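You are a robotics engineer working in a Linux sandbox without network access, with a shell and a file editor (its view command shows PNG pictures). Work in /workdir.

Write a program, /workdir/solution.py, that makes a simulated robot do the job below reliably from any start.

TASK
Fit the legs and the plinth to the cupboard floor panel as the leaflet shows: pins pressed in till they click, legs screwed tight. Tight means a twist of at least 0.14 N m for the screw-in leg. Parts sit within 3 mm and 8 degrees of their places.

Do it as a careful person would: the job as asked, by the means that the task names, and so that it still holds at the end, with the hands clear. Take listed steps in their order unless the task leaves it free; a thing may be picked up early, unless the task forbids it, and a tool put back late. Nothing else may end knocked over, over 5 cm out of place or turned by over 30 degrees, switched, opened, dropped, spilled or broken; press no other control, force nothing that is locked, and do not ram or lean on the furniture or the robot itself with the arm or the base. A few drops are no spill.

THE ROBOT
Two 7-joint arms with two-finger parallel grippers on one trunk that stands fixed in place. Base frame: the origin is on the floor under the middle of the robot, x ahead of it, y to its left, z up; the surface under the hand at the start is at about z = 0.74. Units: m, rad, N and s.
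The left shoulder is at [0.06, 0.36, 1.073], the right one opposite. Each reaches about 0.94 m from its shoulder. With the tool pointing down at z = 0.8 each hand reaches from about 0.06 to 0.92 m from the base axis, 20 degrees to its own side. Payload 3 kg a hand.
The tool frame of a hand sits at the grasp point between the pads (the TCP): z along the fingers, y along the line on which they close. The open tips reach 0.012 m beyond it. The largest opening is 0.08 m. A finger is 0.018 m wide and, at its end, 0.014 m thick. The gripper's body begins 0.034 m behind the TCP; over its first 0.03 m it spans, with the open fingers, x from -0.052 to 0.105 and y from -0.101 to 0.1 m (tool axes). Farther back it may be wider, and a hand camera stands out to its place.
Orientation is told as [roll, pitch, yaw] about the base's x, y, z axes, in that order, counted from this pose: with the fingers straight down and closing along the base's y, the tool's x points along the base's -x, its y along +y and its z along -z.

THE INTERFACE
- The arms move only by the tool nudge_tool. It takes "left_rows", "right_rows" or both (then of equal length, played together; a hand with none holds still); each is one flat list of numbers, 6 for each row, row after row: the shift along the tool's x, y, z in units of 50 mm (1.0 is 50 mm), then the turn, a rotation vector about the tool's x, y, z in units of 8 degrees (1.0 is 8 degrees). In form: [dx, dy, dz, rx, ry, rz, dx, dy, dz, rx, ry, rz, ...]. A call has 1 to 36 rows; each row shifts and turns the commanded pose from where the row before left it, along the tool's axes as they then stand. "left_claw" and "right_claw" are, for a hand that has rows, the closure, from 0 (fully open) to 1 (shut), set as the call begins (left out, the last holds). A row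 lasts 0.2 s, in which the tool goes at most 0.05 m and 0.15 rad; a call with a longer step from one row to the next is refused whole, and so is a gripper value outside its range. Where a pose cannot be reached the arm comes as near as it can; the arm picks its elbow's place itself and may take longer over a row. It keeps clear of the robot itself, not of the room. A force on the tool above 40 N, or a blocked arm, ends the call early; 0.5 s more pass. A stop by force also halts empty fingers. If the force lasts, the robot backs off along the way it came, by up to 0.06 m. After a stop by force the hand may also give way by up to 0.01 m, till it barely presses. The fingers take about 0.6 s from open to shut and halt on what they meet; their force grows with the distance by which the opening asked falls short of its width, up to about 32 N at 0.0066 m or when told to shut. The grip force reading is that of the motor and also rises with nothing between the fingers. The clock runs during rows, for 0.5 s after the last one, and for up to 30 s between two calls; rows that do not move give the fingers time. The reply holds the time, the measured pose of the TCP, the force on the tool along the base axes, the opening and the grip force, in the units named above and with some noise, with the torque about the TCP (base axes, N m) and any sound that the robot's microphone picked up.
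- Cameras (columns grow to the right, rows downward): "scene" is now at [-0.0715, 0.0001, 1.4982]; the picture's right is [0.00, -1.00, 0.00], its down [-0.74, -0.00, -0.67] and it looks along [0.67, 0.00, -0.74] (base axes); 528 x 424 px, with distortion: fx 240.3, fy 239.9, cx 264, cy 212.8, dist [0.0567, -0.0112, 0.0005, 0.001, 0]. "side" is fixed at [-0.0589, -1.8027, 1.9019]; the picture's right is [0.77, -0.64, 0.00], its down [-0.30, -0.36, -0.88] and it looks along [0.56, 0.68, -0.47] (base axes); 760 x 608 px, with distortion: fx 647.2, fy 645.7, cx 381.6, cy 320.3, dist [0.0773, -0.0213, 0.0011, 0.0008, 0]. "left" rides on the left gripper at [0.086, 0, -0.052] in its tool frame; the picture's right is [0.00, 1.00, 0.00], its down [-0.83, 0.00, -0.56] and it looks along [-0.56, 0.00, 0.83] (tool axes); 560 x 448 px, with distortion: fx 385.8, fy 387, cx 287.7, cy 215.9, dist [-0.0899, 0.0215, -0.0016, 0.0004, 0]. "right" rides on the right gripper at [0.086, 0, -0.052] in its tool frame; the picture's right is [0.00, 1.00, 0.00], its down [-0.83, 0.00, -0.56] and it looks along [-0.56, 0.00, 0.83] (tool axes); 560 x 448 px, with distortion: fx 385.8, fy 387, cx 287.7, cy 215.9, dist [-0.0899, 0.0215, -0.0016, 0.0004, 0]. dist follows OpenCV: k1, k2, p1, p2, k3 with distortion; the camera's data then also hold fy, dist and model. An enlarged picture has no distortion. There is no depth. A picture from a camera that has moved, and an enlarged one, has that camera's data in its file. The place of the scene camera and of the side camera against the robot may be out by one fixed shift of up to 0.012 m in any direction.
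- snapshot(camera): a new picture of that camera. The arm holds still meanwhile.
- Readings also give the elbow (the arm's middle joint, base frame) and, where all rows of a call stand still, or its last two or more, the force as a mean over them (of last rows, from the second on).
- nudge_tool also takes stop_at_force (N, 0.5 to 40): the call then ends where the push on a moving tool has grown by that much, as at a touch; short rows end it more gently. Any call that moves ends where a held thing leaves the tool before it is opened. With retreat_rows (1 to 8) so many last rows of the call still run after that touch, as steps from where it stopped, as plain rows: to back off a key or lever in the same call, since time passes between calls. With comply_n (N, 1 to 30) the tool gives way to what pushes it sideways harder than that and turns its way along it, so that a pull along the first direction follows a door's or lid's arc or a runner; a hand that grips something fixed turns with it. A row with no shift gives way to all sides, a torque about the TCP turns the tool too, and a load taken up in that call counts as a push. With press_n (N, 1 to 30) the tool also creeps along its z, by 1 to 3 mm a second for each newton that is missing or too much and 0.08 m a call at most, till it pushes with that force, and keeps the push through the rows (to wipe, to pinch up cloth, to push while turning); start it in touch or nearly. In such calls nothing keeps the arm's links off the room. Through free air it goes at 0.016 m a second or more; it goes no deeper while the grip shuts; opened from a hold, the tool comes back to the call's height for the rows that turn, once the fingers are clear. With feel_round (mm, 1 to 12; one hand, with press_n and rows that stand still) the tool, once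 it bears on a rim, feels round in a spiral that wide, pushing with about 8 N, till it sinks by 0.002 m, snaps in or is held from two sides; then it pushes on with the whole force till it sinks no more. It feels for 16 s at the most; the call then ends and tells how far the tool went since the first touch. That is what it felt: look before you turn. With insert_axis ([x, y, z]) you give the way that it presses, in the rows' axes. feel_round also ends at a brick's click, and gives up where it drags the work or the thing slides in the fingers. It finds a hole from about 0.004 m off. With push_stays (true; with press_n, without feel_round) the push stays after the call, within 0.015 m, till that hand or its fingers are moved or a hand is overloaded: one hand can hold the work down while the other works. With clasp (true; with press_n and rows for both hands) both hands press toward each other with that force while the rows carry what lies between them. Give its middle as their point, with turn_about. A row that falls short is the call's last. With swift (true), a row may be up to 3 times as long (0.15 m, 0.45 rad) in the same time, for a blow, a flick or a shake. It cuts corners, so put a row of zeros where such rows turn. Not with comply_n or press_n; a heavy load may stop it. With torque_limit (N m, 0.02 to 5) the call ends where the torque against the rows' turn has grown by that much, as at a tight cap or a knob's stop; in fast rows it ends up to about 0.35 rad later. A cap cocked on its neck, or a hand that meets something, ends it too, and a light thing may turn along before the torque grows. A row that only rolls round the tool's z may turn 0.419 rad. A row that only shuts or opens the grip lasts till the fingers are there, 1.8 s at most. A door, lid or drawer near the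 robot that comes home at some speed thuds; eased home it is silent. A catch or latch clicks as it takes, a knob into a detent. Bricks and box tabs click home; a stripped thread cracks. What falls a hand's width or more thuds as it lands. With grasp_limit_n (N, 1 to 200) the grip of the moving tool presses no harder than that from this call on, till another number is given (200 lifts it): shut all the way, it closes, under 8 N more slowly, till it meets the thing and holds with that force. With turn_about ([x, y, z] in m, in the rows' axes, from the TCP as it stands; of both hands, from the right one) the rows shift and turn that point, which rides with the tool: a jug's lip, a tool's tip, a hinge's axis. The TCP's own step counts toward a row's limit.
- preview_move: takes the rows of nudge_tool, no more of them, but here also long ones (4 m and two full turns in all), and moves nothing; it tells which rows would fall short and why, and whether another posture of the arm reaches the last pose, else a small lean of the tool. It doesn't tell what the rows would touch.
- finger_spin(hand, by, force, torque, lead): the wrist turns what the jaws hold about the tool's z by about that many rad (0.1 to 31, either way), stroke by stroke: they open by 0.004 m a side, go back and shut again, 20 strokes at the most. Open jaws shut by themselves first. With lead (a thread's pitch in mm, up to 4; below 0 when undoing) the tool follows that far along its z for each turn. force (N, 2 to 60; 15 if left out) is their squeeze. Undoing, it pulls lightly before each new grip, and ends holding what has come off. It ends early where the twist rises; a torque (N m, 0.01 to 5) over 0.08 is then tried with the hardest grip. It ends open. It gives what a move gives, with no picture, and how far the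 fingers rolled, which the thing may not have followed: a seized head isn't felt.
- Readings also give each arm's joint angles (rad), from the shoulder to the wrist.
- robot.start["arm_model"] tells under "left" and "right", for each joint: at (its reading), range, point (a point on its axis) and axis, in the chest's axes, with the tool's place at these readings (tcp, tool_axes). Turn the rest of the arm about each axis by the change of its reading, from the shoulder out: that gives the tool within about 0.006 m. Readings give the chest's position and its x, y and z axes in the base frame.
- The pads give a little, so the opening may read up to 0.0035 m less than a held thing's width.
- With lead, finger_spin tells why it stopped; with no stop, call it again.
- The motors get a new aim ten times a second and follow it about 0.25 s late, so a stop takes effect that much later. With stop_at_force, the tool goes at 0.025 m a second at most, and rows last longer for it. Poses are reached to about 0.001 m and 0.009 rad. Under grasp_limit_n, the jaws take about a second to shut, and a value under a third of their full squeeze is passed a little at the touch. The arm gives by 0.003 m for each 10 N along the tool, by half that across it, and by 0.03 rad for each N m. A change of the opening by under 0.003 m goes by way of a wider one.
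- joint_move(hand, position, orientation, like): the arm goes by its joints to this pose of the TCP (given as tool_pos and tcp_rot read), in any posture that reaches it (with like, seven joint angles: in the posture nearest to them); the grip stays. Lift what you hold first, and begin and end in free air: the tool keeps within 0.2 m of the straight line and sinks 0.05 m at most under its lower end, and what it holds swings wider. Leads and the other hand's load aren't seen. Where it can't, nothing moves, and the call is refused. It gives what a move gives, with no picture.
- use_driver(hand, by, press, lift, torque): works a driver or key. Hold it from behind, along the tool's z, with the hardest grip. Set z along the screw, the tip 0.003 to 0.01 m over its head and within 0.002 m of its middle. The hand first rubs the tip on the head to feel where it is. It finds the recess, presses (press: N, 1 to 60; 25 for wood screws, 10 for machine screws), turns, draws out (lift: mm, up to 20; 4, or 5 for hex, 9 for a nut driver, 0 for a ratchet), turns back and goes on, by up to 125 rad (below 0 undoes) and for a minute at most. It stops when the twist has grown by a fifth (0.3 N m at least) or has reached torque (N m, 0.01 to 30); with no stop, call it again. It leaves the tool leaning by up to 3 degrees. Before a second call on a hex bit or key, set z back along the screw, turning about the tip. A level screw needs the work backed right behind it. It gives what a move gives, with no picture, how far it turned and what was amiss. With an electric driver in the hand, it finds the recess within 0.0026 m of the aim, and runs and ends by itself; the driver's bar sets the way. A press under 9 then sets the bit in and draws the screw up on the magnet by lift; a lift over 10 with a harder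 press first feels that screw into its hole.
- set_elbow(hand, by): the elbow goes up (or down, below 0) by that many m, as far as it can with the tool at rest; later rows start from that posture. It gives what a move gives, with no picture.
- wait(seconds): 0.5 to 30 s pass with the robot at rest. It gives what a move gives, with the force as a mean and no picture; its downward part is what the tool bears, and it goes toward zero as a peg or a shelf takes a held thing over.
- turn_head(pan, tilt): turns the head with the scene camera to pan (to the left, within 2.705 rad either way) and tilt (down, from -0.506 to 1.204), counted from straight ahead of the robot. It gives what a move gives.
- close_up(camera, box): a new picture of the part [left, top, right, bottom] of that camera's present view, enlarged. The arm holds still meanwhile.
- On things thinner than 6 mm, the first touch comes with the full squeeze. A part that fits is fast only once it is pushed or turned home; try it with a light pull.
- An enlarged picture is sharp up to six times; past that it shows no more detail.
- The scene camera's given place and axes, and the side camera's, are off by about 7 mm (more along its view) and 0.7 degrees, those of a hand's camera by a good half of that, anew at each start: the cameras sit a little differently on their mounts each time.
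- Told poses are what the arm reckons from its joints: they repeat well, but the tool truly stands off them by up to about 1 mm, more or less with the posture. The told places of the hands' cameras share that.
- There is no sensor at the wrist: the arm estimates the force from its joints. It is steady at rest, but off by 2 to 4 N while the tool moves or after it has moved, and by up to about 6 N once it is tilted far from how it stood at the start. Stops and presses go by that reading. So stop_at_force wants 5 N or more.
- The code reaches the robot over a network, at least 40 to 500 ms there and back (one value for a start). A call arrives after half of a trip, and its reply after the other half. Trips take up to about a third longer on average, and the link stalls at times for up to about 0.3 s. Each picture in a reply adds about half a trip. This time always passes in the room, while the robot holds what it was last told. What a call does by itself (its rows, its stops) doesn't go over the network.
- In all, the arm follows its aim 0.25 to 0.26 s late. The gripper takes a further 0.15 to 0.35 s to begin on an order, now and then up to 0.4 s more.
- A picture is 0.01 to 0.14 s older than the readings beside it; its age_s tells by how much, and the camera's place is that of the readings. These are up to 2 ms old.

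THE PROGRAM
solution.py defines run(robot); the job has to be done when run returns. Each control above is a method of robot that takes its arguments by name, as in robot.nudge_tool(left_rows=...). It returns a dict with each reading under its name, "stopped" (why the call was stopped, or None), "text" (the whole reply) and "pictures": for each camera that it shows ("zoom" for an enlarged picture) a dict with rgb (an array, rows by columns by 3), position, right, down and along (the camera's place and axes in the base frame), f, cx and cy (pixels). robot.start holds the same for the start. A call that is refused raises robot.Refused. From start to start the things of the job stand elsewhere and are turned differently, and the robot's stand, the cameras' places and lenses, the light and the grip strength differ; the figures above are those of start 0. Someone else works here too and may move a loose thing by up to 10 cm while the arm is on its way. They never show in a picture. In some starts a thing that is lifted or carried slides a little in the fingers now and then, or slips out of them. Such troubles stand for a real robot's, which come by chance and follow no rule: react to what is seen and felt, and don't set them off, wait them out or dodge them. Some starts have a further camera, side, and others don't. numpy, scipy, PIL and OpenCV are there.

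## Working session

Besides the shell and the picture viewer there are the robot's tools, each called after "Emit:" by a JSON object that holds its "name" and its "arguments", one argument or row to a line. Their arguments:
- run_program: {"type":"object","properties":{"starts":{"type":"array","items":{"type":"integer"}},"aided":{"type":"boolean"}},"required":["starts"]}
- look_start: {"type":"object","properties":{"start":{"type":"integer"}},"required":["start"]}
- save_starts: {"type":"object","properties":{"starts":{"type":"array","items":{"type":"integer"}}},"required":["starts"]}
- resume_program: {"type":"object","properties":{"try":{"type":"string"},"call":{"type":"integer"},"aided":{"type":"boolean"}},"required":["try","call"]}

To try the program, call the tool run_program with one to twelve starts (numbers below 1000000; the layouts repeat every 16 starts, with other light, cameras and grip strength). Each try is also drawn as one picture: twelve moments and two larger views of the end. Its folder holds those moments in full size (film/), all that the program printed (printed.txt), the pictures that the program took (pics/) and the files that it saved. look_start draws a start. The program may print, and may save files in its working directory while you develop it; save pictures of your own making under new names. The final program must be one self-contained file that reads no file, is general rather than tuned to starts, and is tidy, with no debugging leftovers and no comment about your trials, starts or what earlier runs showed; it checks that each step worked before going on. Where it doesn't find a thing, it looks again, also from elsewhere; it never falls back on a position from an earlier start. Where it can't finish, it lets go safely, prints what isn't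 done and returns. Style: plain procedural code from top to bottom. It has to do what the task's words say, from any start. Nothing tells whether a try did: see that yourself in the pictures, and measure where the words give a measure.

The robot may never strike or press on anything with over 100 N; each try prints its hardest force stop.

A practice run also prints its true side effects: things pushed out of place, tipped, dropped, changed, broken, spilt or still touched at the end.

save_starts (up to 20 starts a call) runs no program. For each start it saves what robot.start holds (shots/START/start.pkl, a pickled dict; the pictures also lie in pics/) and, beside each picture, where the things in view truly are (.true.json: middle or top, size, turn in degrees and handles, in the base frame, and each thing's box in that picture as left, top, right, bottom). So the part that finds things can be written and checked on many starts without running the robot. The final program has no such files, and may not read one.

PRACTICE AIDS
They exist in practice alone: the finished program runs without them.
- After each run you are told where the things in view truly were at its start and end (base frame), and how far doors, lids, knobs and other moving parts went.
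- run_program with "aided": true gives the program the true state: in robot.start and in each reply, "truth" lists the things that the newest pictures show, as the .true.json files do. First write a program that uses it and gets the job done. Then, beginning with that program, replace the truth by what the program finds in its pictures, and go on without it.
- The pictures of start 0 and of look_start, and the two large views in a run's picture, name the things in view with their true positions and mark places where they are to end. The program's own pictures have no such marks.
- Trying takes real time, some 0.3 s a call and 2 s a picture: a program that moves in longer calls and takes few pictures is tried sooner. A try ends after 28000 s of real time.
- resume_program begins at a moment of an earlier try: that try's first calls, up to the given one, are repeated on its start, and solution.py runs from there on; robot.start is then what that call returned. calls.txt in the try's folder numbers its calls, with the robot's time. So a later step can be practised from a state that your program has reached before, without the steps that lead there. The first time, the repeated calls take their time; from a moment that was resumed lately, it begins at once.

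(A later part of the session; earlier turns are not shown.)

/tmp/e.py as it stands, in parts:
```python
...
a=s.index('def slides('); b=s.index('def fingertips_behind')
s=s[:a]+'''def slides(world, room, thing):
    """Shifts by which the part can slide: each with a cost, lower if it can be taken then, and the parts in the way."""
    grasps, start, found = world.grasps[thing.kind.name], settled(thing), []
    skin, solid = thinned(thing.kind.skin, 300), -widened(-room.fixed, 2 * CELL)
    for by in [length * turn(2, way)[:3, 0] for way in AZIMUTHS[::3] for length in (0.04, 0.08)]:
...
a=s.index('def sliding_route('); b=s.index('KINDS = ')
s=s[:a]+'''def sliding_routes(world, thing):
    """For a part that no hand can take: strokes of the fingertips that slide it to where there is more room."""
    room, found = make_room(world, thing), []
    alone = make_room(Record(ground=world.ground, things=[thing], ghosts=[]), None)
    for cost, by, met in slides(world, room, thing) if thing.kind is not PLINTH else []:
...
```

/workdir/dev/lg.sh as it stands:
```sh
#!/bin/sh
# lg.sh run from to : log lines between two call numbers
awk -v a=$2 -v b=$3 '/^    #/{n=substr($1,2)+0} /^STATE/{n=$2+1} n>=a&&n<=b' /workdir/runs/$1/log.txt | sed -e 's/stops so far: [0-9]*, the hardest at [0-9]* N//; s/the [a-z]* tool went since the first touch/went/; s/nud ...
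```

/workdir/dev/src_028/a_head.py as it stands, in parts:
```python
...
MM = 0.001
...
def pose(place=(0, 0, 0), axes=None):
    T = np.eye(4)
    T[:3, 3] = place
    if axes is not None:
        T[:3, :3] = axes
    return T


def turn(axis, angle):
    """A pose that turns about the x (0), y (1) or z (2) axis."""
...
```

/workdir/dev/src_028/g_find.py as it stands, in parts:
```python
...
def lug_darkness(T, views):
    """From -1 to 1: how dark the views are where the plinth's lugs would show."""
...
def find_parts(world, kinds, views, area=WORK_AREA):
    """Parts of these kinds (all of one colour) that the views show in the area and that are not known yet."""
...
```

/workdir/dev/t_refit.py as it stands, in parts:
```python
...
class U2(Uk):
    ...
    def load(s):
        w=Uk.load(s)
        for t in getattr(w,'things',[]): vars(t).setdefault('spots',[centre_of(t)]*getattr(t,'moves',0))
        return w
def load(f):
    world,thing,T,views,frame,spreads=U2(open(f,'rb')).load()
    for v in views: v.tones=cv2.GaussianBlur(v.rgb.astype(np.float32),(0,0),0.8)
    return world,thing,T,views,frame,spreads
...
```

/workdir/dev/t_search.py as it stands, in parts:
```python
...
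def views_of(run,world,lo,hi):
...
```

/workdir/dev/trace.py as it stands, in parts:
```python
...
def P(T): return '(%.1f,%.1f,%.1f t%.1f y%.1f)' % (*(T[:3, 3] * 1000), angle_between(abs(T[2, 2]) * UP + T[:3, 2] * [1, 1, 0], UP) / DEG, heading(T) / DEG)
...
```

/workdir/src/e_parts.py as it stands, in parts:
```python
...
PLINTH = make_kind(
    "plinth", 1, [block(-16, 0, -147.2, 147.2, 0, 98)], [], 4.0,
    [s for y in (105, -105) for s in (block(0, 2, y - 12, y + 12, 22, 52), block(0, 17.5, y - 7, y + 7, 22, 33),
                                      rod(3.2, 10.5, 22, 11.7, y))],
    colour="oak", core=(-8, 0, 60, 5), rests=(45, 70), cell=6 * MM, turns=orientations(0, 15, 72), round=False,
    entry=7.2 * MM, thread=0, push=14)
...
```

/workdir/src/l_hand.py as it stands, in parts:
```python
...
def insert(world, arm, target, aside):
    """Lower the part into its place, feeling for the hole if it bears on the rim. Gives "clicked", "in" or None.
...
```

```bash
cd /workdir; grep -n "STOCK\|plinth" runs/032_start5/log.txt | cut -c1-330 | head -60; dev/lg.sh 032_start5 581 615 200; ls runs/032_start5/dbg | grep plinth
```

```text
32:STOCK True pl(235.8,23.8,-17.4 t0.4 y9.5)0.76 le(15.0,-316.1,3.6 t0.4 y-64.9)0.86 le(-131.4,-304.8,8.3 t0.4 y76.2)0.77 le(-164.5,-109.1,3.8 t0.3 y-4.3)0.76 le(-70.0,-167.5,7.4 t40.4 y24.5)0.69 so(-126.6,217.8,-1.4 t0.4 y-4.4)0.88 so(-151.4,107.5,-4.0 t18.2 y136.1)0.86 so(-162.6,0.9,-4.6 t27.2 y48.3)0.83 so(-185.7,324.0,-4.9 t
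439:STOCK True cl(-11.5,153.6,2.0 t16.6 y22.9)0.76
508:STOCK True cl(-78.8,175.5,-0.2 t2.3 y46.3)0.91
569:STOCK True cl(-155.8,25.6,-7.6 t24.9 y-79.3)0.87
772:ROUTE plinth (235.8,23.8,-17.4 t0.4 y9.5) left c4.2 tool (204.9,18.6,70.6 t18.0 y96.9) mis10 w16   -> (-111.3,0.0,0.0 t0.0 y0.0) real 1682 cpu 181
774:  refit plinth grade 0.83 (235.2,24.6,-17.6 t0.2 y9.6) moved [-0.7  0.6 -0.2  0.2 -0.1  0. ]
776:  refit plinth grade 0.77 (235.3,24.1,-18.2 t0.2 y9.6) moved [ 0.2 -0.4 -0.6 -0.  -0.  -0. ]
785:  refit plinth grade 0.96 (235.6,23.5,47.7 t15.1 y9.6) moved [ 0.1  0.2  0.5  0.  -0.5 -0.1]
786:  refit plinth grade 0.73 (235.6,26.1,49.0 t15.3 y8.5) moved [-0.4  0.8 -0.4  0.   1.5  1. ]
790:  refit plinth grade 0.49 (-111.2,1.8,47.0 t0.4 y-0.2) moved [ 0.6  0.1  0.3 -0.   0.4 -0. ]
791:  refit plinth grade 0.50 (-111.2,2.7,46.7 t0.7 y-0.5) moved [ 1.2 -0.2  0.6 -0.2  0.6  0.3]
792:  refit plinth grade 0.50 (-111.2,2.8,46.6 t0.7 y-0.5) moved [ 1.2 -0.3 -5.4 -0.2  0.6  0.3]
793:  refit plinth grade 0.49 (-111.3,2.8,46.6 t0.6 y-0.5) moved [-3.7 -0.3  0.6 -0.2  0.6  0.3]
794:  refit plinth grade 0.50 (-111.1,2.7,46.7 t0.7 y-0.5) moved [ 6.1 -0.2  0.5 -0.2  0.6  0.3]
795:  refit plinth grade 0.15 (-110.3,22.9,51.9 t15.3 y-0.5) moved [-1.7  0.4 -1.1 -0.3  0.3  0.3]
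796:  refit plinth grade 0.37 (-112.4,-11.0,56.5 t7.4 y-1.5) moved [-1.7 -1.4 -8.1 -0.3  7.7  1.3]
807:  refit plinth grade 0.46 (-111.0,-0.8,-0.4 t0.1 y0.2) moved [ 0.3 -0.8 -0.4 -0.   0.1  0.2]
811:  refit plinth grade 0.76 (-111.0,-1.2,-0.1 t0.1 y0.2) moved [ 0.3 -1.2 -0.1 -0.1  0.1  0.2]
812:SEATED True plinth [ 0.3 -1.2 -0.1 -0.1  0.1  0.2]
#581 1535s l rows=6 (-62.3,106.2,141.4 t0.8 y44.9) F [ 0. -1.1 -1.1] o70.2 
STATE 581
ROUTE plinth (235.8,23.8,-17.4 t0.4 y9.5) left c4.2 tool (204.9,18.6,70.6 t18.0 y96.9) mis10 w16 -> (-111.3,0.0,0.0 t0.0 y0.0) real 1682 cpu 181
#582 1539s l rows=13 claw=0.04 (192.1,24.5,182.9 t18.0 y96.6) F [-0.8 -2.6 1. ] o77.0 
 refit plinth grade 0.83 (235.2,24.6,-17.6 t0.2 y9.6) moved [-0.7 0.6 -0.2 0.2 -0.1 0. ]
#584 1544s l rows=6 saf=12 (191.8,25.1,113.4 t17.9 y97.0) F [-1.5 -3.3 1.1] o77.0 
 refit plinth grade 0.77 (235.3,24.1,-18.2 t0.2 y9.6) moved [ 0.2 -0.4 -0.6 -0. -0. -0. ]
#586 1545s l rows=2 (191.4,23.9,113.0 t17.8 y97.0) F [-0.4 -2.1 -0.2] o77.0 
#587 1546s l rows=2 (191.5,24.0,112.0 t17.8 y97.0) F [ 0.7 -1.7 0.2] o77.0 
#588 1548s l rows=2 (191.5,24.0,112.2 t17.8 y97.0) F [ 0.3 -2.2 1.1] o77.0 
#589 1550s l rows=4 saf=9 (202.4,19.6,77.4 t17.8 y97.0) F [-0.7 -1.6 1.8] o77.0 
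#590 1551s l rows=2 saf=9 (204.6,19.3,69.9 t17.8 y97.0) F [-0.2 -1.6 2.2] o77.0 
#591 1553s l rows=1 claw=1.0 (204.3,19.0,69.8 t17.9 y97.0) F [-1. -3.4 -0.1] o15.8 
#592 1555s l rows=4 saf=16 (204.8,18.9,101.6 t17.9 y97.0) F [ 0.7 -2.3 -2.7] o15.8 
#593 1556s l rows=4 (204.5,19.1,131.6 t17.9 y97.0) F [-1. -1.5 -2. ] o15.8 
 refit plinth grade 0.96 (235.6,23.5,47.7 t15.1 y9.6) moved [ 0.1 0.2 0.5 0. -0.5 -0.1]
 refit plinth grade 0.73 (235.6,26.1,49.0 t15.3 y8.5) moved [-0.4 0.8 -0.4 0. 1.5 1. ]
 grip [14.7 8.2 88.3] axis [-16.7 -0. -98.6]
#595 1561s l rows=16 (-119.8,1.6,136.6 t9.7 y89.8) F [-0.2 -1. -4.3] o15.8 
#596 1567s r rows=22 claw=0.0 (-41.3,-199.6,232.7 t9.3 y-45.1) F [ 0.2 -0.8 -2.7] o80.1 
 refit plinth grade 0.49 (-111.2,1.8,47.0 t0.4 y-0.2) moved [ 0.6 0.1 0.3 -0. 0.4 -0. ]
 refit plinth grade 0.50 (-111.2,2.7,46.7 t0.7 y-0.5) moved [ 1.2 -0.2 0.6 -0.2 0.6 0.3]
 refit plinth grade 0.50 (-111.2,2.8,46.6 t0.7 y-0.5) moved [ 1.2 -0.3 -5.4 -0.2 0.6 0.3]
 refit plinth grade 0.49 (-111.3,2.8,46.6 t0.6 y-0.5) moved [-3.7 -0.3 0.6 -0.2 0.6 0.3]
 refit plinth grade 0.50 (-111.1,2.7,46.7 t0.7 y-0.5) moved [ 6.1 -0.2 0.5 -0.2 0.6 0.3]
 refit plinth grade 0.15 (-110.3,22.9,51.9 t15.3 y-0.5) moved [-1.7 0.4 -1.1 -0.3 0.3 0.3]
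 refit plinth grade 0.37 (-112.4,-11.0,56.5 t7.4 y-1.5) moved [-1.7 -1.4 -8.1 -0.3 7.7 1.3]
 grip [16.6 8.4 88.7] axis [-17.7 -0.5 -98.4]
 lineup mouth (-111.3,0.0,0.0 t0.0 y0.0) seat (-111.3,0.0,0.0 t0.0 y0.0)
#600 1571s l rows=4 (-119.5,0.0,102.3 t10.3 y90.3) F [ 0. 0. -3.5] o15.8 
#601 1572s l rows=2 (-119.5,0.0,102.4 t10.3 y90.3) F [ 0.1 -0.1 -2.9] o15.8 
#602 1573s l rows=2 (-119.3,-0.3,102.5 t10.3 y90.3) F [ 0.4 -0.2 -2.6] o15.8 
#603 1575s l rows=7 saf=7 (-118.5,-0.3,89.5 t10.0 y90.4) F [-1. -0.6 2.7] o15.8 
#604 1576s l rows=3 press_n=14 (-118.9,-0.3,89.5 t10.1 y90.3) F [-1.1 -0.2 10.8] o15.8 
 held at (-110.5,0.5,-0.7 t0.3 y0.0)
#605 1577s l rows=1 (-119.1,-1.2,89.4 t10.3 y90.3) F [ 0.2 0.7 -1.6] o15.8 
INSERT in
 refit plinth grade 0.46 (-111.0,-0.8,-0.4 t0.1 y0.2) moved [ 0.3 -0.8 -0.4 -0. 0.1 0.2]
#608 1580s l rows=2 claw=0.7 (-118.8,-1.3,89.5 t10.1 y90.4) F [ 0.9 -0.7 0.5] o24.0 
#609 1582s l rows=6 (-118.3,6.5,133.4 t10.1 y90.4) F [-0.5 -1. -0.6] o24.0 
#612 1584s l rows=4 (-118.9,6.8,193.4 t10.1 y90.4) F [-0.8 -1.1 -0.7] o24.0 
 refit plinth grade 0.76 (-111.0,-1.2,-0.1 t0.1 y0.2) moved [ 0.3 -1.2 -0.1 -0.1 0.1 0.2]
SEATED True plinth [ 0.3 -1.2 -0.1 -0.1 0.1 0.2]
#614 1589s l rows=17 (-291.0,390.2,292.5 t0.3 y-180.0) F [-0.9 -0.7 0.9] o24.0 
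#615 1594s r rows=22 (-291.4,-450.9,290.5 t0.4 y180.0) F [0.7 0.2 0.5] o80.1 
END real 1738 cpu 185 calls 615
583_plinth0.jpg
585_plinth1.jpg
594_plinth0.jpg
599_plinth0.jpg
599_plinth1.jpg
607_plinth0.jpg
607_plinth1.jpg
613_plinth1.jpg
613_plinth2.jpg
```

```bash
cd /workdir; ls runs/032_start5; cat runs/032_start5/printed.txt; grep -h "STOCK" runs/029_start69/log.txt | cut -c1-200 | head -3; for d in runs/02[3-9]*; do echo -n "$(basename $d) "; grep -m1 "^STOCK" $d/log.txt | grep -o "pl([^)]*)[0-9.]*"; done
```

```text
calls.txt
dbg
film
film.png
log.txt
pics
printed.txt
solution.py
Setback: a clip has slipped out of the left hand
Setback: a clip has slipped out of the left hand
Setback: a clip has slipped out of the left hand
STOCK True pl(219.9,21.5,-17.9 t0.2 y-170.4)0.92 le(-70.0,-166.8,5.9 t39.3 y-18.8)0.81 le(-131.8,-305.0,8.7 t0.4 y-173.8)0.78 le(-164.5,-109.1,3.8 t0.2 y26.6)0.74 le(14.4,-315.8,4.2 t0.3 y44.4)0.71 so
STOCK True cl(146.3,227.8,-16.8 t0.1 y98.3)0.95
023_start22 pl(154.7,-0.0,-17.9 t0.2 y0.0)0.91
023_start26 pl(154.9,0.0,-18.1 t0.3 y0.0)0.90
023_start27 pl(186.7,100.0,-17.9 t0.2 y179.0)0.87
023_start28 pl(154.8,0.3,-18.0 t0.2 y-0.0)0.91
023_start29 pl(155.0,0.2,-18.1 t0.4 y0.0)0.87
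023_start30 pl(154.7,0.1,-17.9 t0.1 y0.1)0.92
024_start16 pl(154.7,0.1,-18.0 t0.1 y0.1)0.90
024_start17 pl(154.7,0.1,-18.0 t0.2 y0.1)0.89
024_start18 pl(154.9,0.2,-18.1 t0.2 y0.0)0.87
024_start19 pl(154.8,0.2,-18.0 t0.2 y0.0)0.87
024_start20 pl(154.7,0.1,-17.9 t0.2 y0.0)0.90
024_start30 pl(154.8,0.1,-17.8 t0.1 y0.1)0.91
025_start16 pl(154.7,-0.1,-18.0 t0.2 y0.1)0.90
025_start17 pl(154.8,0.1,-18.0 t0.2 y0.0)0.90
025_start21 pl(219.9,21.7,-18.1 t0.2 y-170.3)0.94
025_start23 pl(154.8,0.1,-17.9 t0.2 y0.1)0.90
025_start24 pl(154.8,0.0,-18.1 t0.2 y0.1)0.90
025_start25 pl(154.8,0.3,-18.2 t0.2 y-0.1)0.86
025_start30 pl(154.8,0.2,-17.8 t0.1 y0.1)0.92
025_start31 pl(154.6,0.1,-18.2 t0.1 y0.0)0.89
026_start32 pl(155.1,-0.3,-18.2 t0.3 y0.0)0.89
026_start33 pl(154.9,-0.1,-18.2 t0.3 y0.0)0.90
026_start34 pl(154.9,-0.4,-18.2 t0.3 y-0.0)0.90
026_start35 pl(154.8,-0.1,-18.1 t0.2 y0.0)0.91
026_start36 pl(155.0,-0.5,-18.6 t0.3 y-0.1)0.90
026_start37 pl(219.7,21.6,-17.7 t0.2 y-170.4)0.93
026_start38 pl(154.8,-0.3,-17.6 t0.3 y0.1)0.90
026_start39 pl(154.7,-0.1,-18.1 t0.2 y0.1)0.89
027_start40 pl(154.6,0.2,-17.7 t0.4 y0.0)0.86
027_start41 pl(154.7,-0.3,-17.7 t0.3 y-0.0)0.93
027_start42 pl(154.7,-0.2,-17.9 t0.2 y0.0)0.88
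027_start43 pl(186.7,100.1,-18.0 t0.2 y179.1)0.91
027_start44 pl(155.0,-0.1,-18.0 t0.3 y0.0)0.90
027_start45 pl(154.9,0.0,-17.9 t0.4 y0.0)0.89
027_start46 pl(154.8,-0.2,-18.0 t0.2 y0.0)0.90
027_start47 pl(154.7,-0.4,-17.9 t0.3 y0.0)0.89
028_start48 pl(154.8,-0.1,-18.0 t0.3 y0.0)0.91
028_start49 pl(154.9,-0.3,-17.9 t0.2 y0.0)0.92
028_start50 pl(154.6,-0.1,-18.1 t0.2 y0.1)0.88
028_start51 pl(154.5,-0.3,-18.2 t0.1 y-0.0)0.89
028_start52 pl(154.8,-0.0,-18.1 t0.2 y0.0)0.90
028_start53 pl(220.0,21.6,-17.9 t0.3 y-170.4)0.97
028_start54 pl(154.7,-0.4,-18.2 t0.2 y0.0)0.93
028_start55 pl(154.5,0.2,-17.6 t0.2 y0.1)0.87
028_start57 pl(154.7,-0.2,-17.9 t0.2 y-0.0)0.93
028_start58 pl(154.7,-0.2,-18.0 t0.3 y0.1)0.92
028_start60 pl(154.7,-0.2,-18.1 t0.2 y0.0)0.90
028_start61 pl(154.7,-0.1,-18.0 t0.3 y0.1)0.87
029_start56 pl(154.7,-0.1,-18.1 t0.2 y0.1)0.90
029_start59 pl(186.8,100.1,-18.3 t0.1 y179.1)0.88
029_start62 pl(155.0,-0.2,-18.0 t0.4 y0.0)0.90
029_start63 pl(154.7,-0.2,-18.0 t0.2 y0.0)0.93
029_start64 pl(154.7,-0.3,-17.8 t0.3 y0.0)0.91
029_start65 pl(154.9,-0.2,-18.0 t0.3 y0.0)0.88
029_start66 pl(154.8,-0.1,-18.1 t0.1 y0.1)0.90
029_start67 pl(154.8,-0.1,-18.0 t0.2 y0.1)0.88
029_start68 pl(154.9,0.1,-18.0 t0.3 y0.1)0.91
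029_start69 pl(219.9,21.5,-17.9 t0.2 y-170.4)0.92
029_start70 pl(154.7,-0.4,-17.8 t0.2 y0.0)0.94
029_start71 pl(154.9,-0.1,-17.9 t0.3 y0.0)0.88
```

```bash
cd /workdir; ls runs/032_start5/pics | head -40; python - <<'P'
import cv2,numpy as np
d='runs/032_start5/dbg/'
ims=[cv2.imread(d+n) for n in ['583_plinth0.jpg','585_plinth1.jpg','599_plinth0.jpg','599_plinth1.jpg','607_plinth1.jpg','613_plinth2.jpg']]
ims=[cv2.resize(i,(560,448)) for i in ims]
cv2.imwrite('v/a.png',np.vstack([np.hstack(ims[:3]),np.hstack(ims[3:])]))
P
cat dev/t_next.py | head -30; ls dev
```

```text
000_left.json
000_left.png
000_right.json
000_right.png
000_scene.json
000_scene.png
000_side.json
000_side.png
004_zoom.json
004_zoom.png
007_zoom.json
007_zoom.png
010_zoom.json
010_zoom.png
012_zoom.json
012_zoom.png
015_zoom.json
015_zoom.png
017_zoom.json
017_zoom.png
020_zoom.json
020_zoom.png
023_zoom.json
023_zoom.png
026_zoom.json
026_zoom.png
029_zoom.json
029_zoom.png
031_zoom.json
031_zoom.png
034_zoom.json
034_zoom.png
037_zoom.json
037_zoom.png
042_zoom.json
042_zoom.png
044_zoom.json
044_zoom.png
047_zoom.json
047_zoom.png
import sys; sys.path.insert(0,'/workdir/dev'); args=sys.argv[1:]; sys.argv=sys.argv[:1]
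import t_refit; from t_refit import *
g=vars(t_refit)
w=U2(open('/workdir/runs/%s.pkl'%args[0],'rb')).load(); w.grasps=grasp_tables()
_nr=g['next_route']
def nr(world,things,goals,blocked=()):
    if blocked: b=blocked[-1];print('   blocked',b.thing.kind.name,P(b.thing.pose),'->',P(b.target),'c%.1f'%b.cost,b.arm.hand,[P(s[1]) for s in b.stands],[(t.kind.name,P(t.pose)) for t in b.blockers])
    return _nr(world,things,goals,blocked)
g['next_route']=nr
for n in range(int(args[1]) if len(args)>1 else 3):
    due=[(k,open_goals(w,gs)) for k,gs in GOALS if open_goals(w,gs)]
    if not due: print('done'); break
    kind,goals=due[0]; r=nr(w,[t for t in w.things if t.kind is kind and not t.fitted],goals)
    if not r: print('STUCK'); break
    G=w.grasps[r.thing.kind.name]
    print(r.thing.kind.name,P(r.thing.pose),r.arm.hand,'c%.1f'%r.cost,'tool',P(r.start@G.approach[r.grasp]),'HAND'*(r.meeting is not None),'PARK'*(r.goal is None),'->',P(r.target))
    r.thing.pose=r.target; r.thing.spots.append(centre_of(r.thing))
    if r.goal is not None: r.thing.fitted=True; r.thing.goal=r.goal
base0.py
cal0.py
cal15.pkl
cals.pkl
cals2.pkl
chaos
common.py
dbg2.py
dbg_plan.py
ed.py
lay.py
lg.sh
ls_things.py
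m_col.py
m_hand.py
m_leaf.py
m_plinth.py
m_plinth2.py
m_racks.py
m_stands.py
meas.py
meas2.py
mont.py
ortho.py
ov.sh
plinths.pkl
resume.txt
seen.py
sh.py
showlog.py
showsurvey.py
src_023
src_027
src_028
st_ins.py
st_pin.py
survey.py
survey2.py
t_arm.py
t_cal.py
t_cal2.py
t_col.py
t_det.py
t_drop.py
t_far.py
t_ik.py
t_lay.py
t_mask.py
t_next.py
t_pinfit.py
t_pins.py
t_plan.py
t_refit.py
t_search.py
t_syn.py
t_views.py
t_x.py
t_y.py
t_z.py
trace.py
truths.pkl
w
x1.py
x2.py
x3.py
x_base.py
y1.py
y_base.py
z1.py
```

View /workdir/v/a.png

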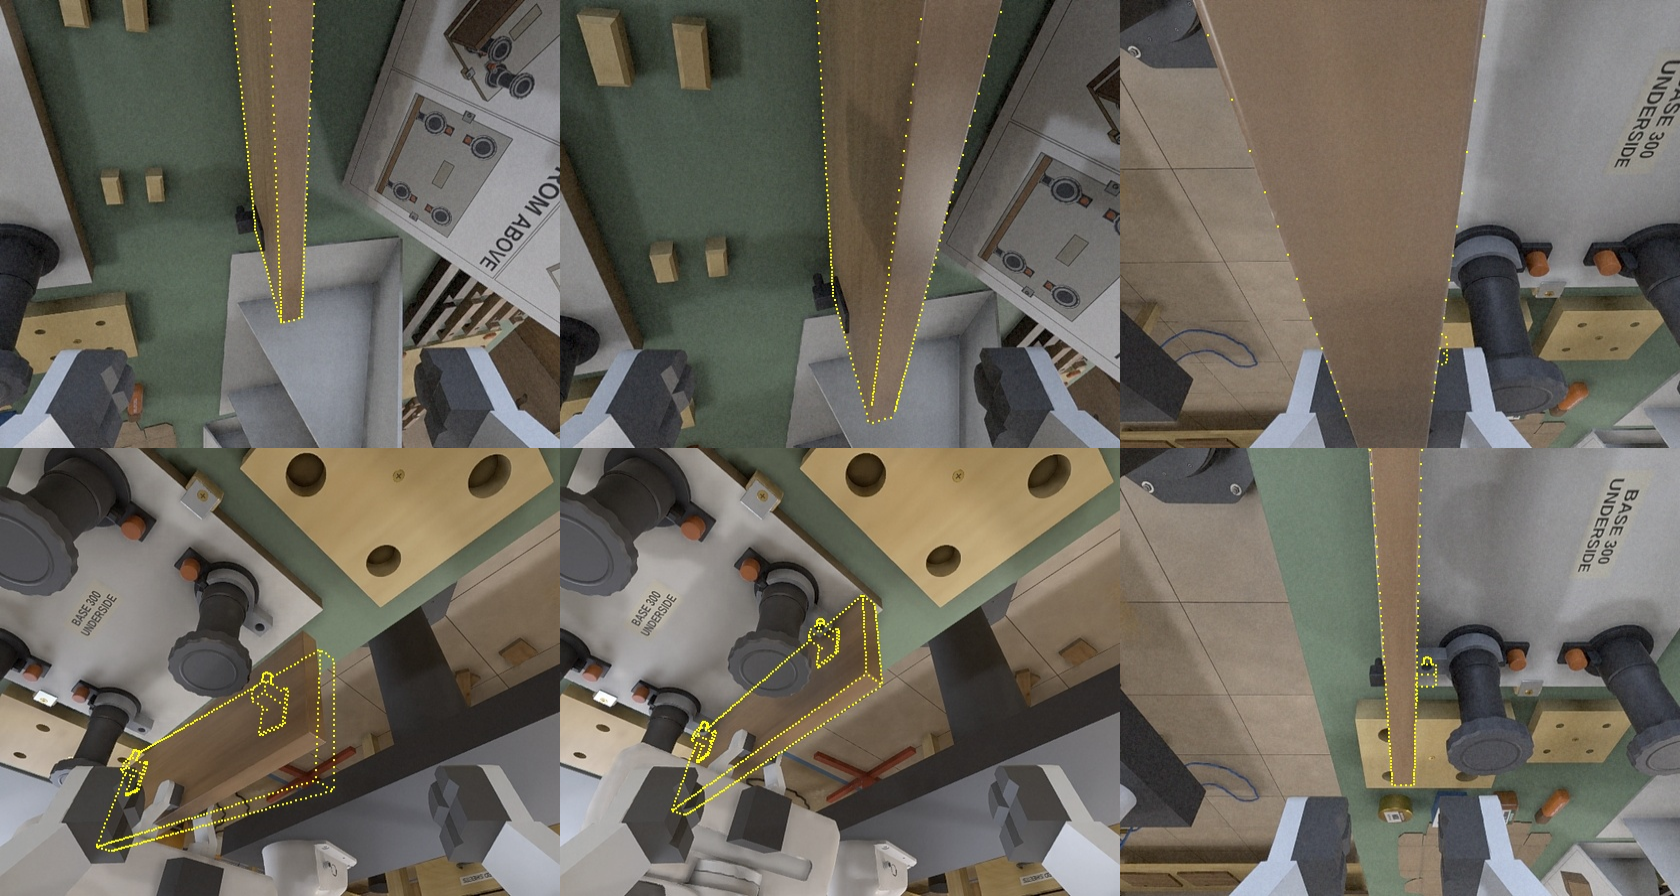

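```bash
cd /workdir; cat dev/t_refit.py; cat dev/t_search.py; cat src/f_view.py; cat src/d_edge.py
```

```text
import sys,glob,os
os.chdir('/tmp')
src=''.join(open(f).read() for f in sorted(glob.glob('/workdir/src/*.py')))
exec(src); exec(open('/workdir/dev/trace.py').read().split('def wrap(')[0])
GT=None
class U2(Uk):
    def persistent_load(s,n): return None if n in('robot','grasps') else Uk.persistent_load(s,n)
    def load(s):
        w=Uk.load(s)
        for t in getattr(w,'things',[]): vars(t).setdefault('spots',[centre_of(t)]*getattr(t,'moves',0))
        return w
def load(f):
    world,thing,T,views,frame,spreads=U2(open(f,'rb')).load()
    for v in views: v.tones=cv2.GaussianBlur(v.rgb.astype(np.float32),(0,0),0.8)
    return world,thing,T,views,frame,spreads
if __name__=='__main__':
  _l=likeness; _f=fit_pose; got={}
  def likeness(*a): got['l']=_l(*a); return got['l']
  def fit_pose(*a): r=_f(*a); got['e']=r[1]; return r
  for run in sys.argv[1:]:
    for f in sorted(glob.glob(f'/workdir/runs/{run}_refit.pkl')):
        world,thing,T,views,frame,spreads=load(f); got['l']=(0,0)
        if any(a.held is thing for a in world.arms): T=thing.pose; spreads=(0.7,0.7,0.7,0.3,1,1)
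        R,g=refit(world,thing,T,views,frame,spreads)
        o='g %.2f e %.2f alike %.2f shown %.2f'%(g,got['e'],*got['l']);neg=[]
        for d in ((0.03,0,0),(0,0.03,0),(-0.012,0,0)):
            got['l']=(0,0);g=refit(world,thing,shifted(T,d),views,frame,spreads)[1];neg.append('%.2f/%.2f'%(got['e'],got['l'][0]))
        print(f.split('start')[1][:2],f[-13:-10],thing.kind.name,'held' if any(a.held is thing for a in world.arms) else '',len(views),o,'neg',*neg)
# t_search.py run refit-call lo hi [x y]: replay a search; the world comes from a refit/state pickle, views from pics lo..hi
import sys;sys.path.insert(0,'/workdir/dev')
from t_refit import *
import json,re
from sh import PICS
def views_of(run,world,lo,hi):
    hand={};h='l'
    for l in open(f'/workdir/runs/{run}/log.txt'):
        m=re.match(r'    #(\d+) \d+s (\w)',l)
        if m: hand[int(m.group(1))]=m.group(2)
    out=[]
    for n in range(lo,hi+1):
        f=PICS(run).get(n,'none')
        if os.path.exists(f+'.png'):
            p=json.load(open(f+'.json'));p['rgb']=cv2.imread(f+'.png')[...,::-1].copy()
            arm=world.arms[hand[max(k for k in hand if k<n)]=='r'];arm.opening=0.08;out.append(make_view(arm,p));out[-1].n=n
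    return out
if __name__=='__main__':
  for a in sys.argv[1:]:
    run,st,lo,hi,kind,x,y=a.split(',');f=f'/workdir/runs/{run}/dbg/'
    world=load(f+f'{int(st):03d}_refit.pkl')[0] if os.path.exists(f+f'{int(st):03d}_refit.pkl') else U2(open(f+f'state{int(st):03d}.pkl','rb')).load()
    place=np.array([float(x),float(y),0])*MM
    t=min((t for t in world.things if t.kind.name==kind),key=lambda t:np.linalg.norm(centre_of(t)-place));world.things=[u for u in world.things if u is not t]
    world.ghosts=[];known=list(world.things);views=views_of(run,world,int(lo),int(hi))
    area=Record(lo=np.maximum(place-0.14,WORK_AREA.lo),hi=np.minimum(place+0.14,WORK_AREA.hi));t0=time.time()
    r=take_stock(world,views,area)
    print(a,len(views),r,'was',P(t.pose),[(u.kind.name,P(u.pose),round(u.grade,2)) for u in world.things if not any(u is k for k in known)],'%.0fs'%(time.time()-t0),flush=True)
# ---------------------------------------------------------------- pictures, the panel and the cameras' true places

def make_view(arm, picture):
    view = Record(arm=arm, rgb=picture["rgb"], f=picture["f"], centre=np.array([picture["cx"], picture["cy"]]),
                  tones=cv2.GaussianBlur(picture["rgb"].astype(np.float32), (0, 0), 0.8), told=told_camera(picture),
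                  fingers=Record(solids=finger_blocks(arm.opening), cuts=[]))
    place_view(view)
    return view


def place_view(view):
    """Set the poses of the view's camera and hand in the bench frame."""
    told = inverse(view.arm.bench) @ view.told
    view.camera, view.tool = told @ view.arm.mount, told @ inverse(view.arm.lens)


def white_mask(view):
    """The bright colourless surfaces of a picture."""
    least = view.tones.min(axis=2)
    shade = view.tones / np.median(view.tones[least >= np.percentile(least, 80)], axis=0)
    least, most = shade.min(axis=2), shade.max(axis=2)
    pale = cv2.GaussianBlur(np.clip(least - 1.5 * (most - least), 0, None), (0, 0), 1)
    mask = (pale > 0.5 * np.percentile(pale, 92)).astype(np.float32)
    return cv2.morphologyEx(mask, cv2.MORPH_OPEN, np.ones((7, 7)))


def locate_panel(view, height):
    """The panel's rough pose in a view from above, and how well it fits (1 at best)."""
    cell = 3 * MM
    ticks = np.arange(-110, 111) * cell
    plain = np.stack(np.meshgrid(ticks, ticks, [0.0], indexing="ij"), -1)[:, :, 0]
    corner = np.r_[view.camera[:2, 3], height]
    uv = project(view, plain + corner)
    seen = np.where(in_frame(view, uv), 2 * sample(white_mask(view), uv) - 1, 0).astype(np.float32)
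    patch = plain[35:-35, 35:-35]
    best = (0, None)
    for yaw in np.arange(-40, 41, 2) * DEG:
        flat = carry(turn(2, -yaw), patch)[..., :2]
        gap = np.maximum(PANEL.lo[:2] - flat, flat - PANEL.hi[:2]).max(axis=-1)
        pattern = np.where(gap < 0, 1.0, -1.0) * (gap < 18 * MM) * np.where(gap > -18 * MM, 1, 0.2)
        score = cv2.filter2D(seen, -1, pattern / abs(pattern).sum(), borderType=cv2.BORDER_CONSTANT)
        at = np.unravel_index(score.argmax(), score.shape)
        if score[at] > best[0]:
            best = (float(score[at]), pose(plain[at] + corner) @ turn(2, yaw))
    return best[::-1]


def calibrate(arm, views):
    """Fit the panel's pose and the camera's place on its mount to views of the panel. Gives the share of edges met."""
    outline, face = make_shape(PANEL.solids, edge_spacing=4, skin_spacing=20), Record(**vars(PANEL))
    for shape in (outline, face):
        shape.edges, shape.ways = (a[shape.edges[:, 2] > -0.1 * MM] for a in (shape.edges, shape.ways))
    masks = [Record(**{**vars(v), "tones": cv2.blur(np.dstack([200 * white_mask(v)] * 3), (3, 3))}) for v in views]
    stiffness = np.r_[np.zeros(6), 4 / np.array([4 * MM] * 3 + [0.008] * 3) ** 2]
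    for reach in (30, 20, 14, 10, 7, 5, 3, 2, 1.5, 1.5):
        shape, shown = (outline, masks) if reach > 2 else (face, views)
        matches = [m for m in (match_edges(shape, np.eye(4), v, reach * MM, []) for v in shown) if m]
        for width in (0.6, 0.45, 0.3):
            normal, right = np.diag(stiffness + 100.0), stiffness * np.r_[np.zeros(6), pose_step(arm.mount)]
            terms = [edge_terms(m, np.eye(4), width * reach * MM) for m in matches]
            for t in terms:
                slopes = np.c_[t.by_thing, t.by_camera]
                normal += slopes.T * t.weight @ slopes
                right += slopes.T * t.weight @ t.misfit
            change = -np.linalg.solve(normal, right)
            arm.bench, arm.mount = arm.bench @ step_pose(change[:6]), arm.mount @ step_pose(change[6:])
            for v in views + masks:
                place_view(v)
    spots = np.stack(np.meshgrid(np.linspace(-0.12, 0.09, 15), np.linspace(-0.13, 0.13, 15), 0.0), -1).reshape(1, -1, 3)
    arm.white = np.median(np.vstack([sample(v.tones, project(v, spots))[in_frame(v, project(v, spots))]
                                     for v in views]), axis=0)
    return float(np.minimum(np.concatenate([t.support for t in terms]) / 0.5, 1).mean()) if matches else 0.0


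# ---------------------------------------------------------------- fitting a shape to the edges in pictures

def to_pixels(view, q):
    """Pixels of points that are given in the camera's frame."""
    return view.f * q[..., :2] / np.maximum(q[..., 2:], 0.01) + view.centre


def project(view, points):
    return to_pixels(view, carry(inverse(view.camera), points))


def in_frame(view, uv, border=2):
    rows, columns = view.rgb.shape[:2]
    return (uv[..., 0] > border) & (uv[..., 0] < columns - 1 - border) & \
           (uv[..., 1] > border) & (uv[..., 1] < rows - 1 - border)


def sample(image, uv):
    uv = uv.astype(np.float32)
    return cv2.remap(image, uv[..., 0], uv[..., 1], cv2.INTER_LINEAR, borderMode=cv2.BORDER_REPLICATE)


def match_edges(shape, T, view, reach, screens):
    """For each edge point that the view should show, the three best steps in colour across the edge."""
    seen_as = inverse(view.camera) @ T
    points, ways = visible_edges(shape, inverse(seen_as)[:3, 3])
    keep = in_frame(view, to_pixels(view, carry(seen_as, points)), 4)
    for screen, at in list(screens) + [(view.fingers, view.tool)]:
        local = inverse(at)
        keep &= ~hidden_by(screen, carry(local @ T, points), carry(local, view.camera[:3, 3]))
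    if keep.sum() < 6:
        return None
    points, ways = points[keep], ways[keep]
    q = carry(seen_as, points)
    uv = to_pixels(view, q)
    along = unit(to_pixels(view, carry(seen_as, points + 0.1 * MM * ways)) - uv)
    normal = np.c_[-along[:, 1], along[:, 0]]
    pixel = float(np.median(q[:, 2])) / view.f
    pitch = max(reach / pixel / 14, 0.7)
    count = max(int(reach / pixel / pitch), 3) + 2
    offsets = np.arange(-count, count + 1) * pitch
    line = uv[:, None] + offsets[None, :, None] * normal[:, None]
    breadth = min(0.6 * MM / pixel, 4.0)
    profile = np.mean([sample(view.tones, line + k * breadth * along[:, None]) for k in (-1, -0.5, 0, 0.5, 1)], axis=0)
    change = np.linalg.norm(profile[:, 2:] - profile[:, :-2], axis=2) + 1e-3
    contrast = change / (profile[:, 1:-1].mean(axis=2) + 25)
    before, here, after = change[:, :-2], change[:, 1:-1], change[:, 2:]
    peaks = np.where((here >= before) & (here > after), contrast[:, 1:-1], 0)
    best = np.argsort(-peaks, axis=1)[:, :3]
    a, b, c, height = (np.take_along_axis(m, best, axis=1) for m in (before, here, after, peaks))
    where = offsets[2:-2][best] + pitch * np.clip(0.5 * (a - c) / np.minimum(a - 2 * b + c, -1e-9), -0.5, 0.5)
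    floor = min(2.5 * np.percentile(contrast, 30) + 0.01, 0.09)
    strength = np.clip(height / floor - 0.8, 0, None)
    return Record(view=view, points=points, normal=normal, pixel=pixel, strength=strength / (1 + strength),
                  target=(uv * normal).sum(axis=1)[:, None] + where)


def edge_terms(match, T, width):
    """Weights, misfits (pixels) and their slopes for a step of the thing and for a step of the camera."""
    view = match.view
    seen_as = inverse(view.camera) @ T
    q = carry(seen_as, match.points)
    misfit = (to_pixels(view, q) * match.normal).sum(axis=1)[:, None] - match.target
    scale = max(width / match.pixel, 0.7)
    belief = match.strength * np.exp(-0.5 * (misfit / scale) ** 2)
    total = belief.sum(axis=1)
    weight = total / (total + 0.15) * match.strength.max(axis=1) / (1 + (0.15 * MM / match.pixel) ** 2)
    slope = view.f / q[:, 2:] * np.c_[match.normal, -(match.normal * q[:, :2]).sum(axis=1) / q[:, 2]]
    own = slope @ seen_as[:3, :3]
    return Record(weight=weight, misfit=(belief * misfit).sum(axis=1) / (total + 1e-12), support=belief.max(axis=1),
                  by_thing=np.c_[own, np.cross(match.points, own)], by_camera=-np.c_[slope, np.cross(q, slope)])


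def firmness(T, frame, spreads):
    """How firmly a pose is known, given its spread (mm, degrees) along and about the axes of some frame."""
    seen = inverse(frame) @ T
    R = seen[:3, :3]
    mixing = np.block([[R, np.cross(seen[:3, 3], R.T).T], [0 * R, R]]) / (np.repeat([MM, DEG], 3) * spreads)[:, None]
    return 4 * mixing.T @ mixing


def fit_pose(shape, T, views, reaches, screens, stiffness=np.zeros((6, 6))):
    """Move the pose till the shape's edges lie on those in the views. Gives the pose and the share of edges met.

    reaches: how far (mm) each round looks for edges. screens: shapes that may stand in front.
    stiffness: how firmly the given pose is known already.
    """
    given, matches = T, []
    damping = np.diag(1 / np.r_[[10 * MM] * 3, [0.3] * 3] ** 2)
    for reach in reaches:
        matches = [m for m in (match_edges(shape, T, v, reach * MM, screens) for v in views) if m]
        if not matches:
            return T, 0.0
        for width in (0.6, 0.45, 0.3):
            normal, right = stiffness + damping, stiffness @ pose_step(inverse(given) @ T)
            for t in (edge_terms(m, T, width * reach * MM) for m in matches):
                normal += t.by_thing.T * t.weight @ t.by_thing
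                right += t.by_thing.T * t.weight @ t.misfit
            T = T @ step_pose(-np.linalg.solve(normal, right))
    support = np.concatenate([edge_terms(m, T, 0.4 * MM).support for m in matches])
    return T, float(np.minimum(support / 0.5, 1).mean())
```

```bash
cd /workdir; cat > dev/t_pl.py <<'P'
# t_pl.py run... : replay the first survey's plinth search
import sys;sys.path.insert(0,'/workdir/dev'); args=sys.argv[1:]; sys.argv=sys.argv[:1]
import t_refit; from t_search import *
g=vars(t_refit)
_s=g['sighting']
V=os.environ.get('V')
def s(kind,T,windows,things,rock):
    r=_s(kind,T,windows,things,rock)
    if V: print('    ',P(r.pose),'%.2f'%r.grade,'lug %.2f'%lug_darkness(r.pose,[w.view for w in windows]),[w.view.n for w in windows])
    return r
g['sighting']=s
for run in args:
    st=sorted(glob.glob(f'/workdir/runs/{run}/dbg/state*.pkl'))[0]
    w=U2(open(st,'rb')).load(); views=views_of(run,w,4,int(st[-7:-4])); w.things=[]
    r=find_parts(w,[PLINTH],views)
    for t in r:
        F=t.pose@pose([-16*MM,0,0])@turn(2,np.pi)
        print(run,len(views),P(t.pose),'%.2f'%t.grade,'lugs all %.2f flipped %.2f'%(lug_darkness(t.pose,views),lug_darkness(F,views)),flush=True)
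P
export OMP_NUM_THREADS=1 OPENBLAS_NUM_THREADS=1; V=1 python dev/t_pl.py 032_start5 029_start69
```

```text
     (344.3,70.4,16.6 t24.1 y63.0) 0.20 lug 0.00 [41, 5, 34, 30, 11, 36]
     (278.5,56.7,-13.1 t15.3 y0.1) 0.22 lug -0.67 [41, 5, 34, 30, 11, 36]
     (261.7,57.4,-17.0 t14.8 y-180.0) 0.20 lug -0.89 [41, 5, 34, 30, 11, 36]
     (246.4,26.5,-26.5 t6.4 y9.5) 0.29 lug -0.67 [41, 5, 34, 30, 11, 36]
     (329.3,34.6,9.2 t14.4 y48.9) 0.22 lug 0.00 [41, 5, 34, 30, 11, 36]
     (302.0,2.8,23.2 t19.7 y-139.9) 0.13 lug -0.88 [41, 5, 34, 30, 11, 36]
     (337.1,87.3,24.1 t2.4 y60.1) 0.07 lug 0.00 [41, 5, 34, 30, 11, 36]
     (262.9,54.7,-17.9 t1.9 y-2.1) 0.33 lug 0.00 [41, 5, 34, 30, 11, 36]
     (245.7,57.1,-16.7 t1.4 y178.9) 0.28 lug -0.89 [41, 5, 34, 30, 11, 36]
     (241.4,28.4,-29.4 t0.6 y9.5) 0.41 lug 0.00 [41, 5, 34, 30, 11, 36]
     (327.4,53.4,5.9 t0.9 y50.4) 0.11 lug 0.00 [41, 5, 34, 30, 11, 36]
     (302.5,21.8,16.1 t0.9 y-139.0) -0.03 lug -0.86 [41, 5, 34, 30, 11, 36]
     (337.1,56.8,22.9 t24.2 y-117.5) 0.11 lug -0.83 [41, 5, 34, 30, 11, 36]
     (226.7,21.6,-25.4 t4.6 y-170.6) 0.48 lug 0.92 [41, 5, 34, 30, 11, 36]
     (320.6,21.3,11.6 t15.6 y-132.9) 0.01 lug -0.83 [41, 5, 34, 30, 11, 36]
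     (314.4,13.1,17.8 t19.9 y40.5) 0.23 lug 0.00 [41, 5, 34, 30, 11, 36]
     (327.3,76.1,21.7 t1.2 y-119.3) -0.03 lug -0.83 [41, 5, 34, 30, 11, 36]
     (224.8,23.5,-27.7 t0.9 y-170.0) 0.49 lug 0.92 [41, 5, 34, 30, 11, 36]
     (316.7,39.1,8.0 t1.0 y-130.2) 0.00 lug -0.83 [41, 5, 34, 30, 11, 36]
     (312.4,33.6,14.8 t1.3 y42.6) 0.06 lug 0.00 [41, 5, 34, 30, 11, 36]
     (235.7,23.9,-17.6 t0.3 y9.5) 0.76 lug -0.67 [41, 5, 34, 30, 11, 36]
     (305.8,9.9,9.4 t11.5 y-136.8) 0.14 lug -0.86 [41, 5, 34, 30, 32, 11]
     (316.0,19.6,8.9 t12.3 y42.4) 0.24 lug 0.00 [41, 5, 34, 30, 32, 11]
     (264.5,-12.5,-18.1 t5.4 y-156.5) 0.23 lug -0.91 [41, 5, 34, 30, 32, 11]
     (248.9,22.7,-25.3 t7.1 y9.5) 0.31 lug -0.67 [41, 5, 34, 30, 32, 11]
     (302.7,21.1,7.4 t0.7 y-137.1) 0.04 lug -0.88 [41, 5, 34, 30, 32, 11]
     (312.2,33.4,6.6 t1.0 y42.7) 0.14 lug 0.00 [41, 5, 34, 30, 32, 11]
     (259.5,-17.1,-16.8 t0.2 y-156.8) 0.38 lug -0.91 [41, 5, 34, 30, 32, 11]
     (242.6,20.8,-29.3 t0.6 y9.4) 0.41 lug 0.00 [41, 5, 34, 30, 32, 11]
     (317.9,21.2,7.3 t11.0 y43.3) 0.23 lug 0.00 [41, 5, 34, 30, 32, 11]
     (305.7,9.8,8.5 t11.4 y-136.7) 0.15 lug -0.88 [41, 5, 34, 30, 32, 11]
     (278.6,-7.6,-16.4 t4.4 y23.5) 0.38 lug 0.00 [41, 5, 34, 30, 32, 11]
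     (234.1,19.8,-27.5 t7.6 y-170.5) 0.45 lug 0.75 [41, 5, 34, 30, 32, 11]
     (274.5,-10.1,-16.7 t0.0 y23.4) 0.48 lug 0.00 [41, 5, 34, 30, 32, 11]
     (225.4,20.7,-28.1 t0.8 y-170.9) 0.48 lug 0.92 [41, 5, 34, 30, 32, 11]
     (235.8,23.8,-17.4 t0.4 y9.5) 0.76 lug -0.67 [41, 5, 34, 30, 32, 11]
032_start5 24 (235.8,23.8,-17.4 t0.4 y9.5) 0.76 lugs all -0.75 flipped 0.95
     (361.9,11.0,9.4 t18.5 y119.7) 0.20 lug -0.83 [41, 34, 5, 30, 11, 32]
     (348.9,101.0,17.7 t13.0 y74.1) 0.16 lug 0.00 [41, 34, 5, 30, 11, 32]
     (255.6,-33.4,7.3 t27.4 y-58.1) 0.27 lug 0.00 [41, 34, 5, 30, 11, 32]
     (248.4,22.9,-26.1 t6.8 y9.6) 0.31 lug -0.67 [41, 34, 5, 30, 11, 32]
     (231.9,25.2,-28.0 t6.8 y-170.4) 0.47 lug 0.91 [41, 34, 5, 30, 11, 32]
     (361.4,-11.8,1.7 t1.0 y115.8) 0.22 lug -0.83 [41, 34, 5, 30, 11, 32]
     (344.4,116.5,17.9 t1.2 y76.1) 0.15 lug 0.00 [41, 34, 5, 30, 11, 32]
     (270.1,-56.8,2.6 t0.9 y-58.1) 0.09 lug -0.50 [41, 34, 5, 30, 11, 32]
     (242.4,21.2,-30.0 t1.0 y9.4) 0.41 lug 0.00 [41, 34, 5, 30, 11, 32]
     (220.0,21.5,-18.0 t0.3 y-170.4) 0.92 lug 0.91 [41, 34, 5, 30, 11, 32]
     (369.6,-3.0,4.1 t18.1 y-60.4) 0.29 lug 0.00 [41, 34, 5, 30, 11, 32]
     (344.9,85.7,20.6 t13.1 y-105.7) 0.07 lug -0.86 [41, 34, 5, 30, 11, 32]
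     (248.6,-20.9,13.6 t27.8 y121.8) 0.20 lug -0.67 [41, 34, 5, 30, 11, 32]
     (365.9,-29.4,-0.6 t2.9 y-65.7) 0.30 lug 0.00 [41, 34, 5, 30, 11, 32]
     (340.6,101.1,17.5 t1.3 y-103.8) 0.05 lug -0.83 [41, 34, 5, 30, 11, 32]
     (262.1,-42.8,2.9 t0.6 y121.8) 0.11 lug -0.44 [41, 34, 5, 30, 11, 32]
     (235.8,24.1,-18.0 t0.3 y9.6) 0.77 lug -0.67 [41, 34, 5, 30, 11, 32]
     (370.3,-3.8,-10.5 t10.2 y109.5) 0.18 lug -0.83 [41, 34, 5, 30, 11, 32]
     (231.9,25.3,-28.1 t6.8 y-170.4) 0.47 lug 0.91 [41, 34, 5, 30, 11, 32]
     (367.3,-9.2,-6.7 t1.6 y111.6) 0.22 lug -0.83 [41, 34, 5, 30, 11, 32]
     (225.7,24.1,-29.7 t0.9 y-170.5) 0.49 lug 0.91 [41, 34, 5, 30, 11, 32]
     (375.2,-20.0,-13.8 t9.5 y-71.0) 0.28 lug 0.00 [41, 34, 5, 30, 11, 32]
     (244.8,22.5,-26.8 t4.6 y9.5) 0.33 lug -0.67 [41, 34, 5, 30, 11, 32]
     (372.8,-24.9,-8.2 t1.6 y-68.8) 0.32 lug 0.00 [41, 34, 5, 30, 11, 32]
     (241.1,29.1,-30.1 t0.9 y9.4) 0.42 lug 0.00 [41, 34, 5, 30, 11, 32]
     (219.9,21.5,-17.9 t0.2 y-170.4) 0.92 lug 0.91 [41, 34, 5, 30, 11, 32]
029_start69 24 (219.9,21.5,-17.9 t0.2 y-170.4) 0.92 lugs all 0.95 flipped -0.80
```

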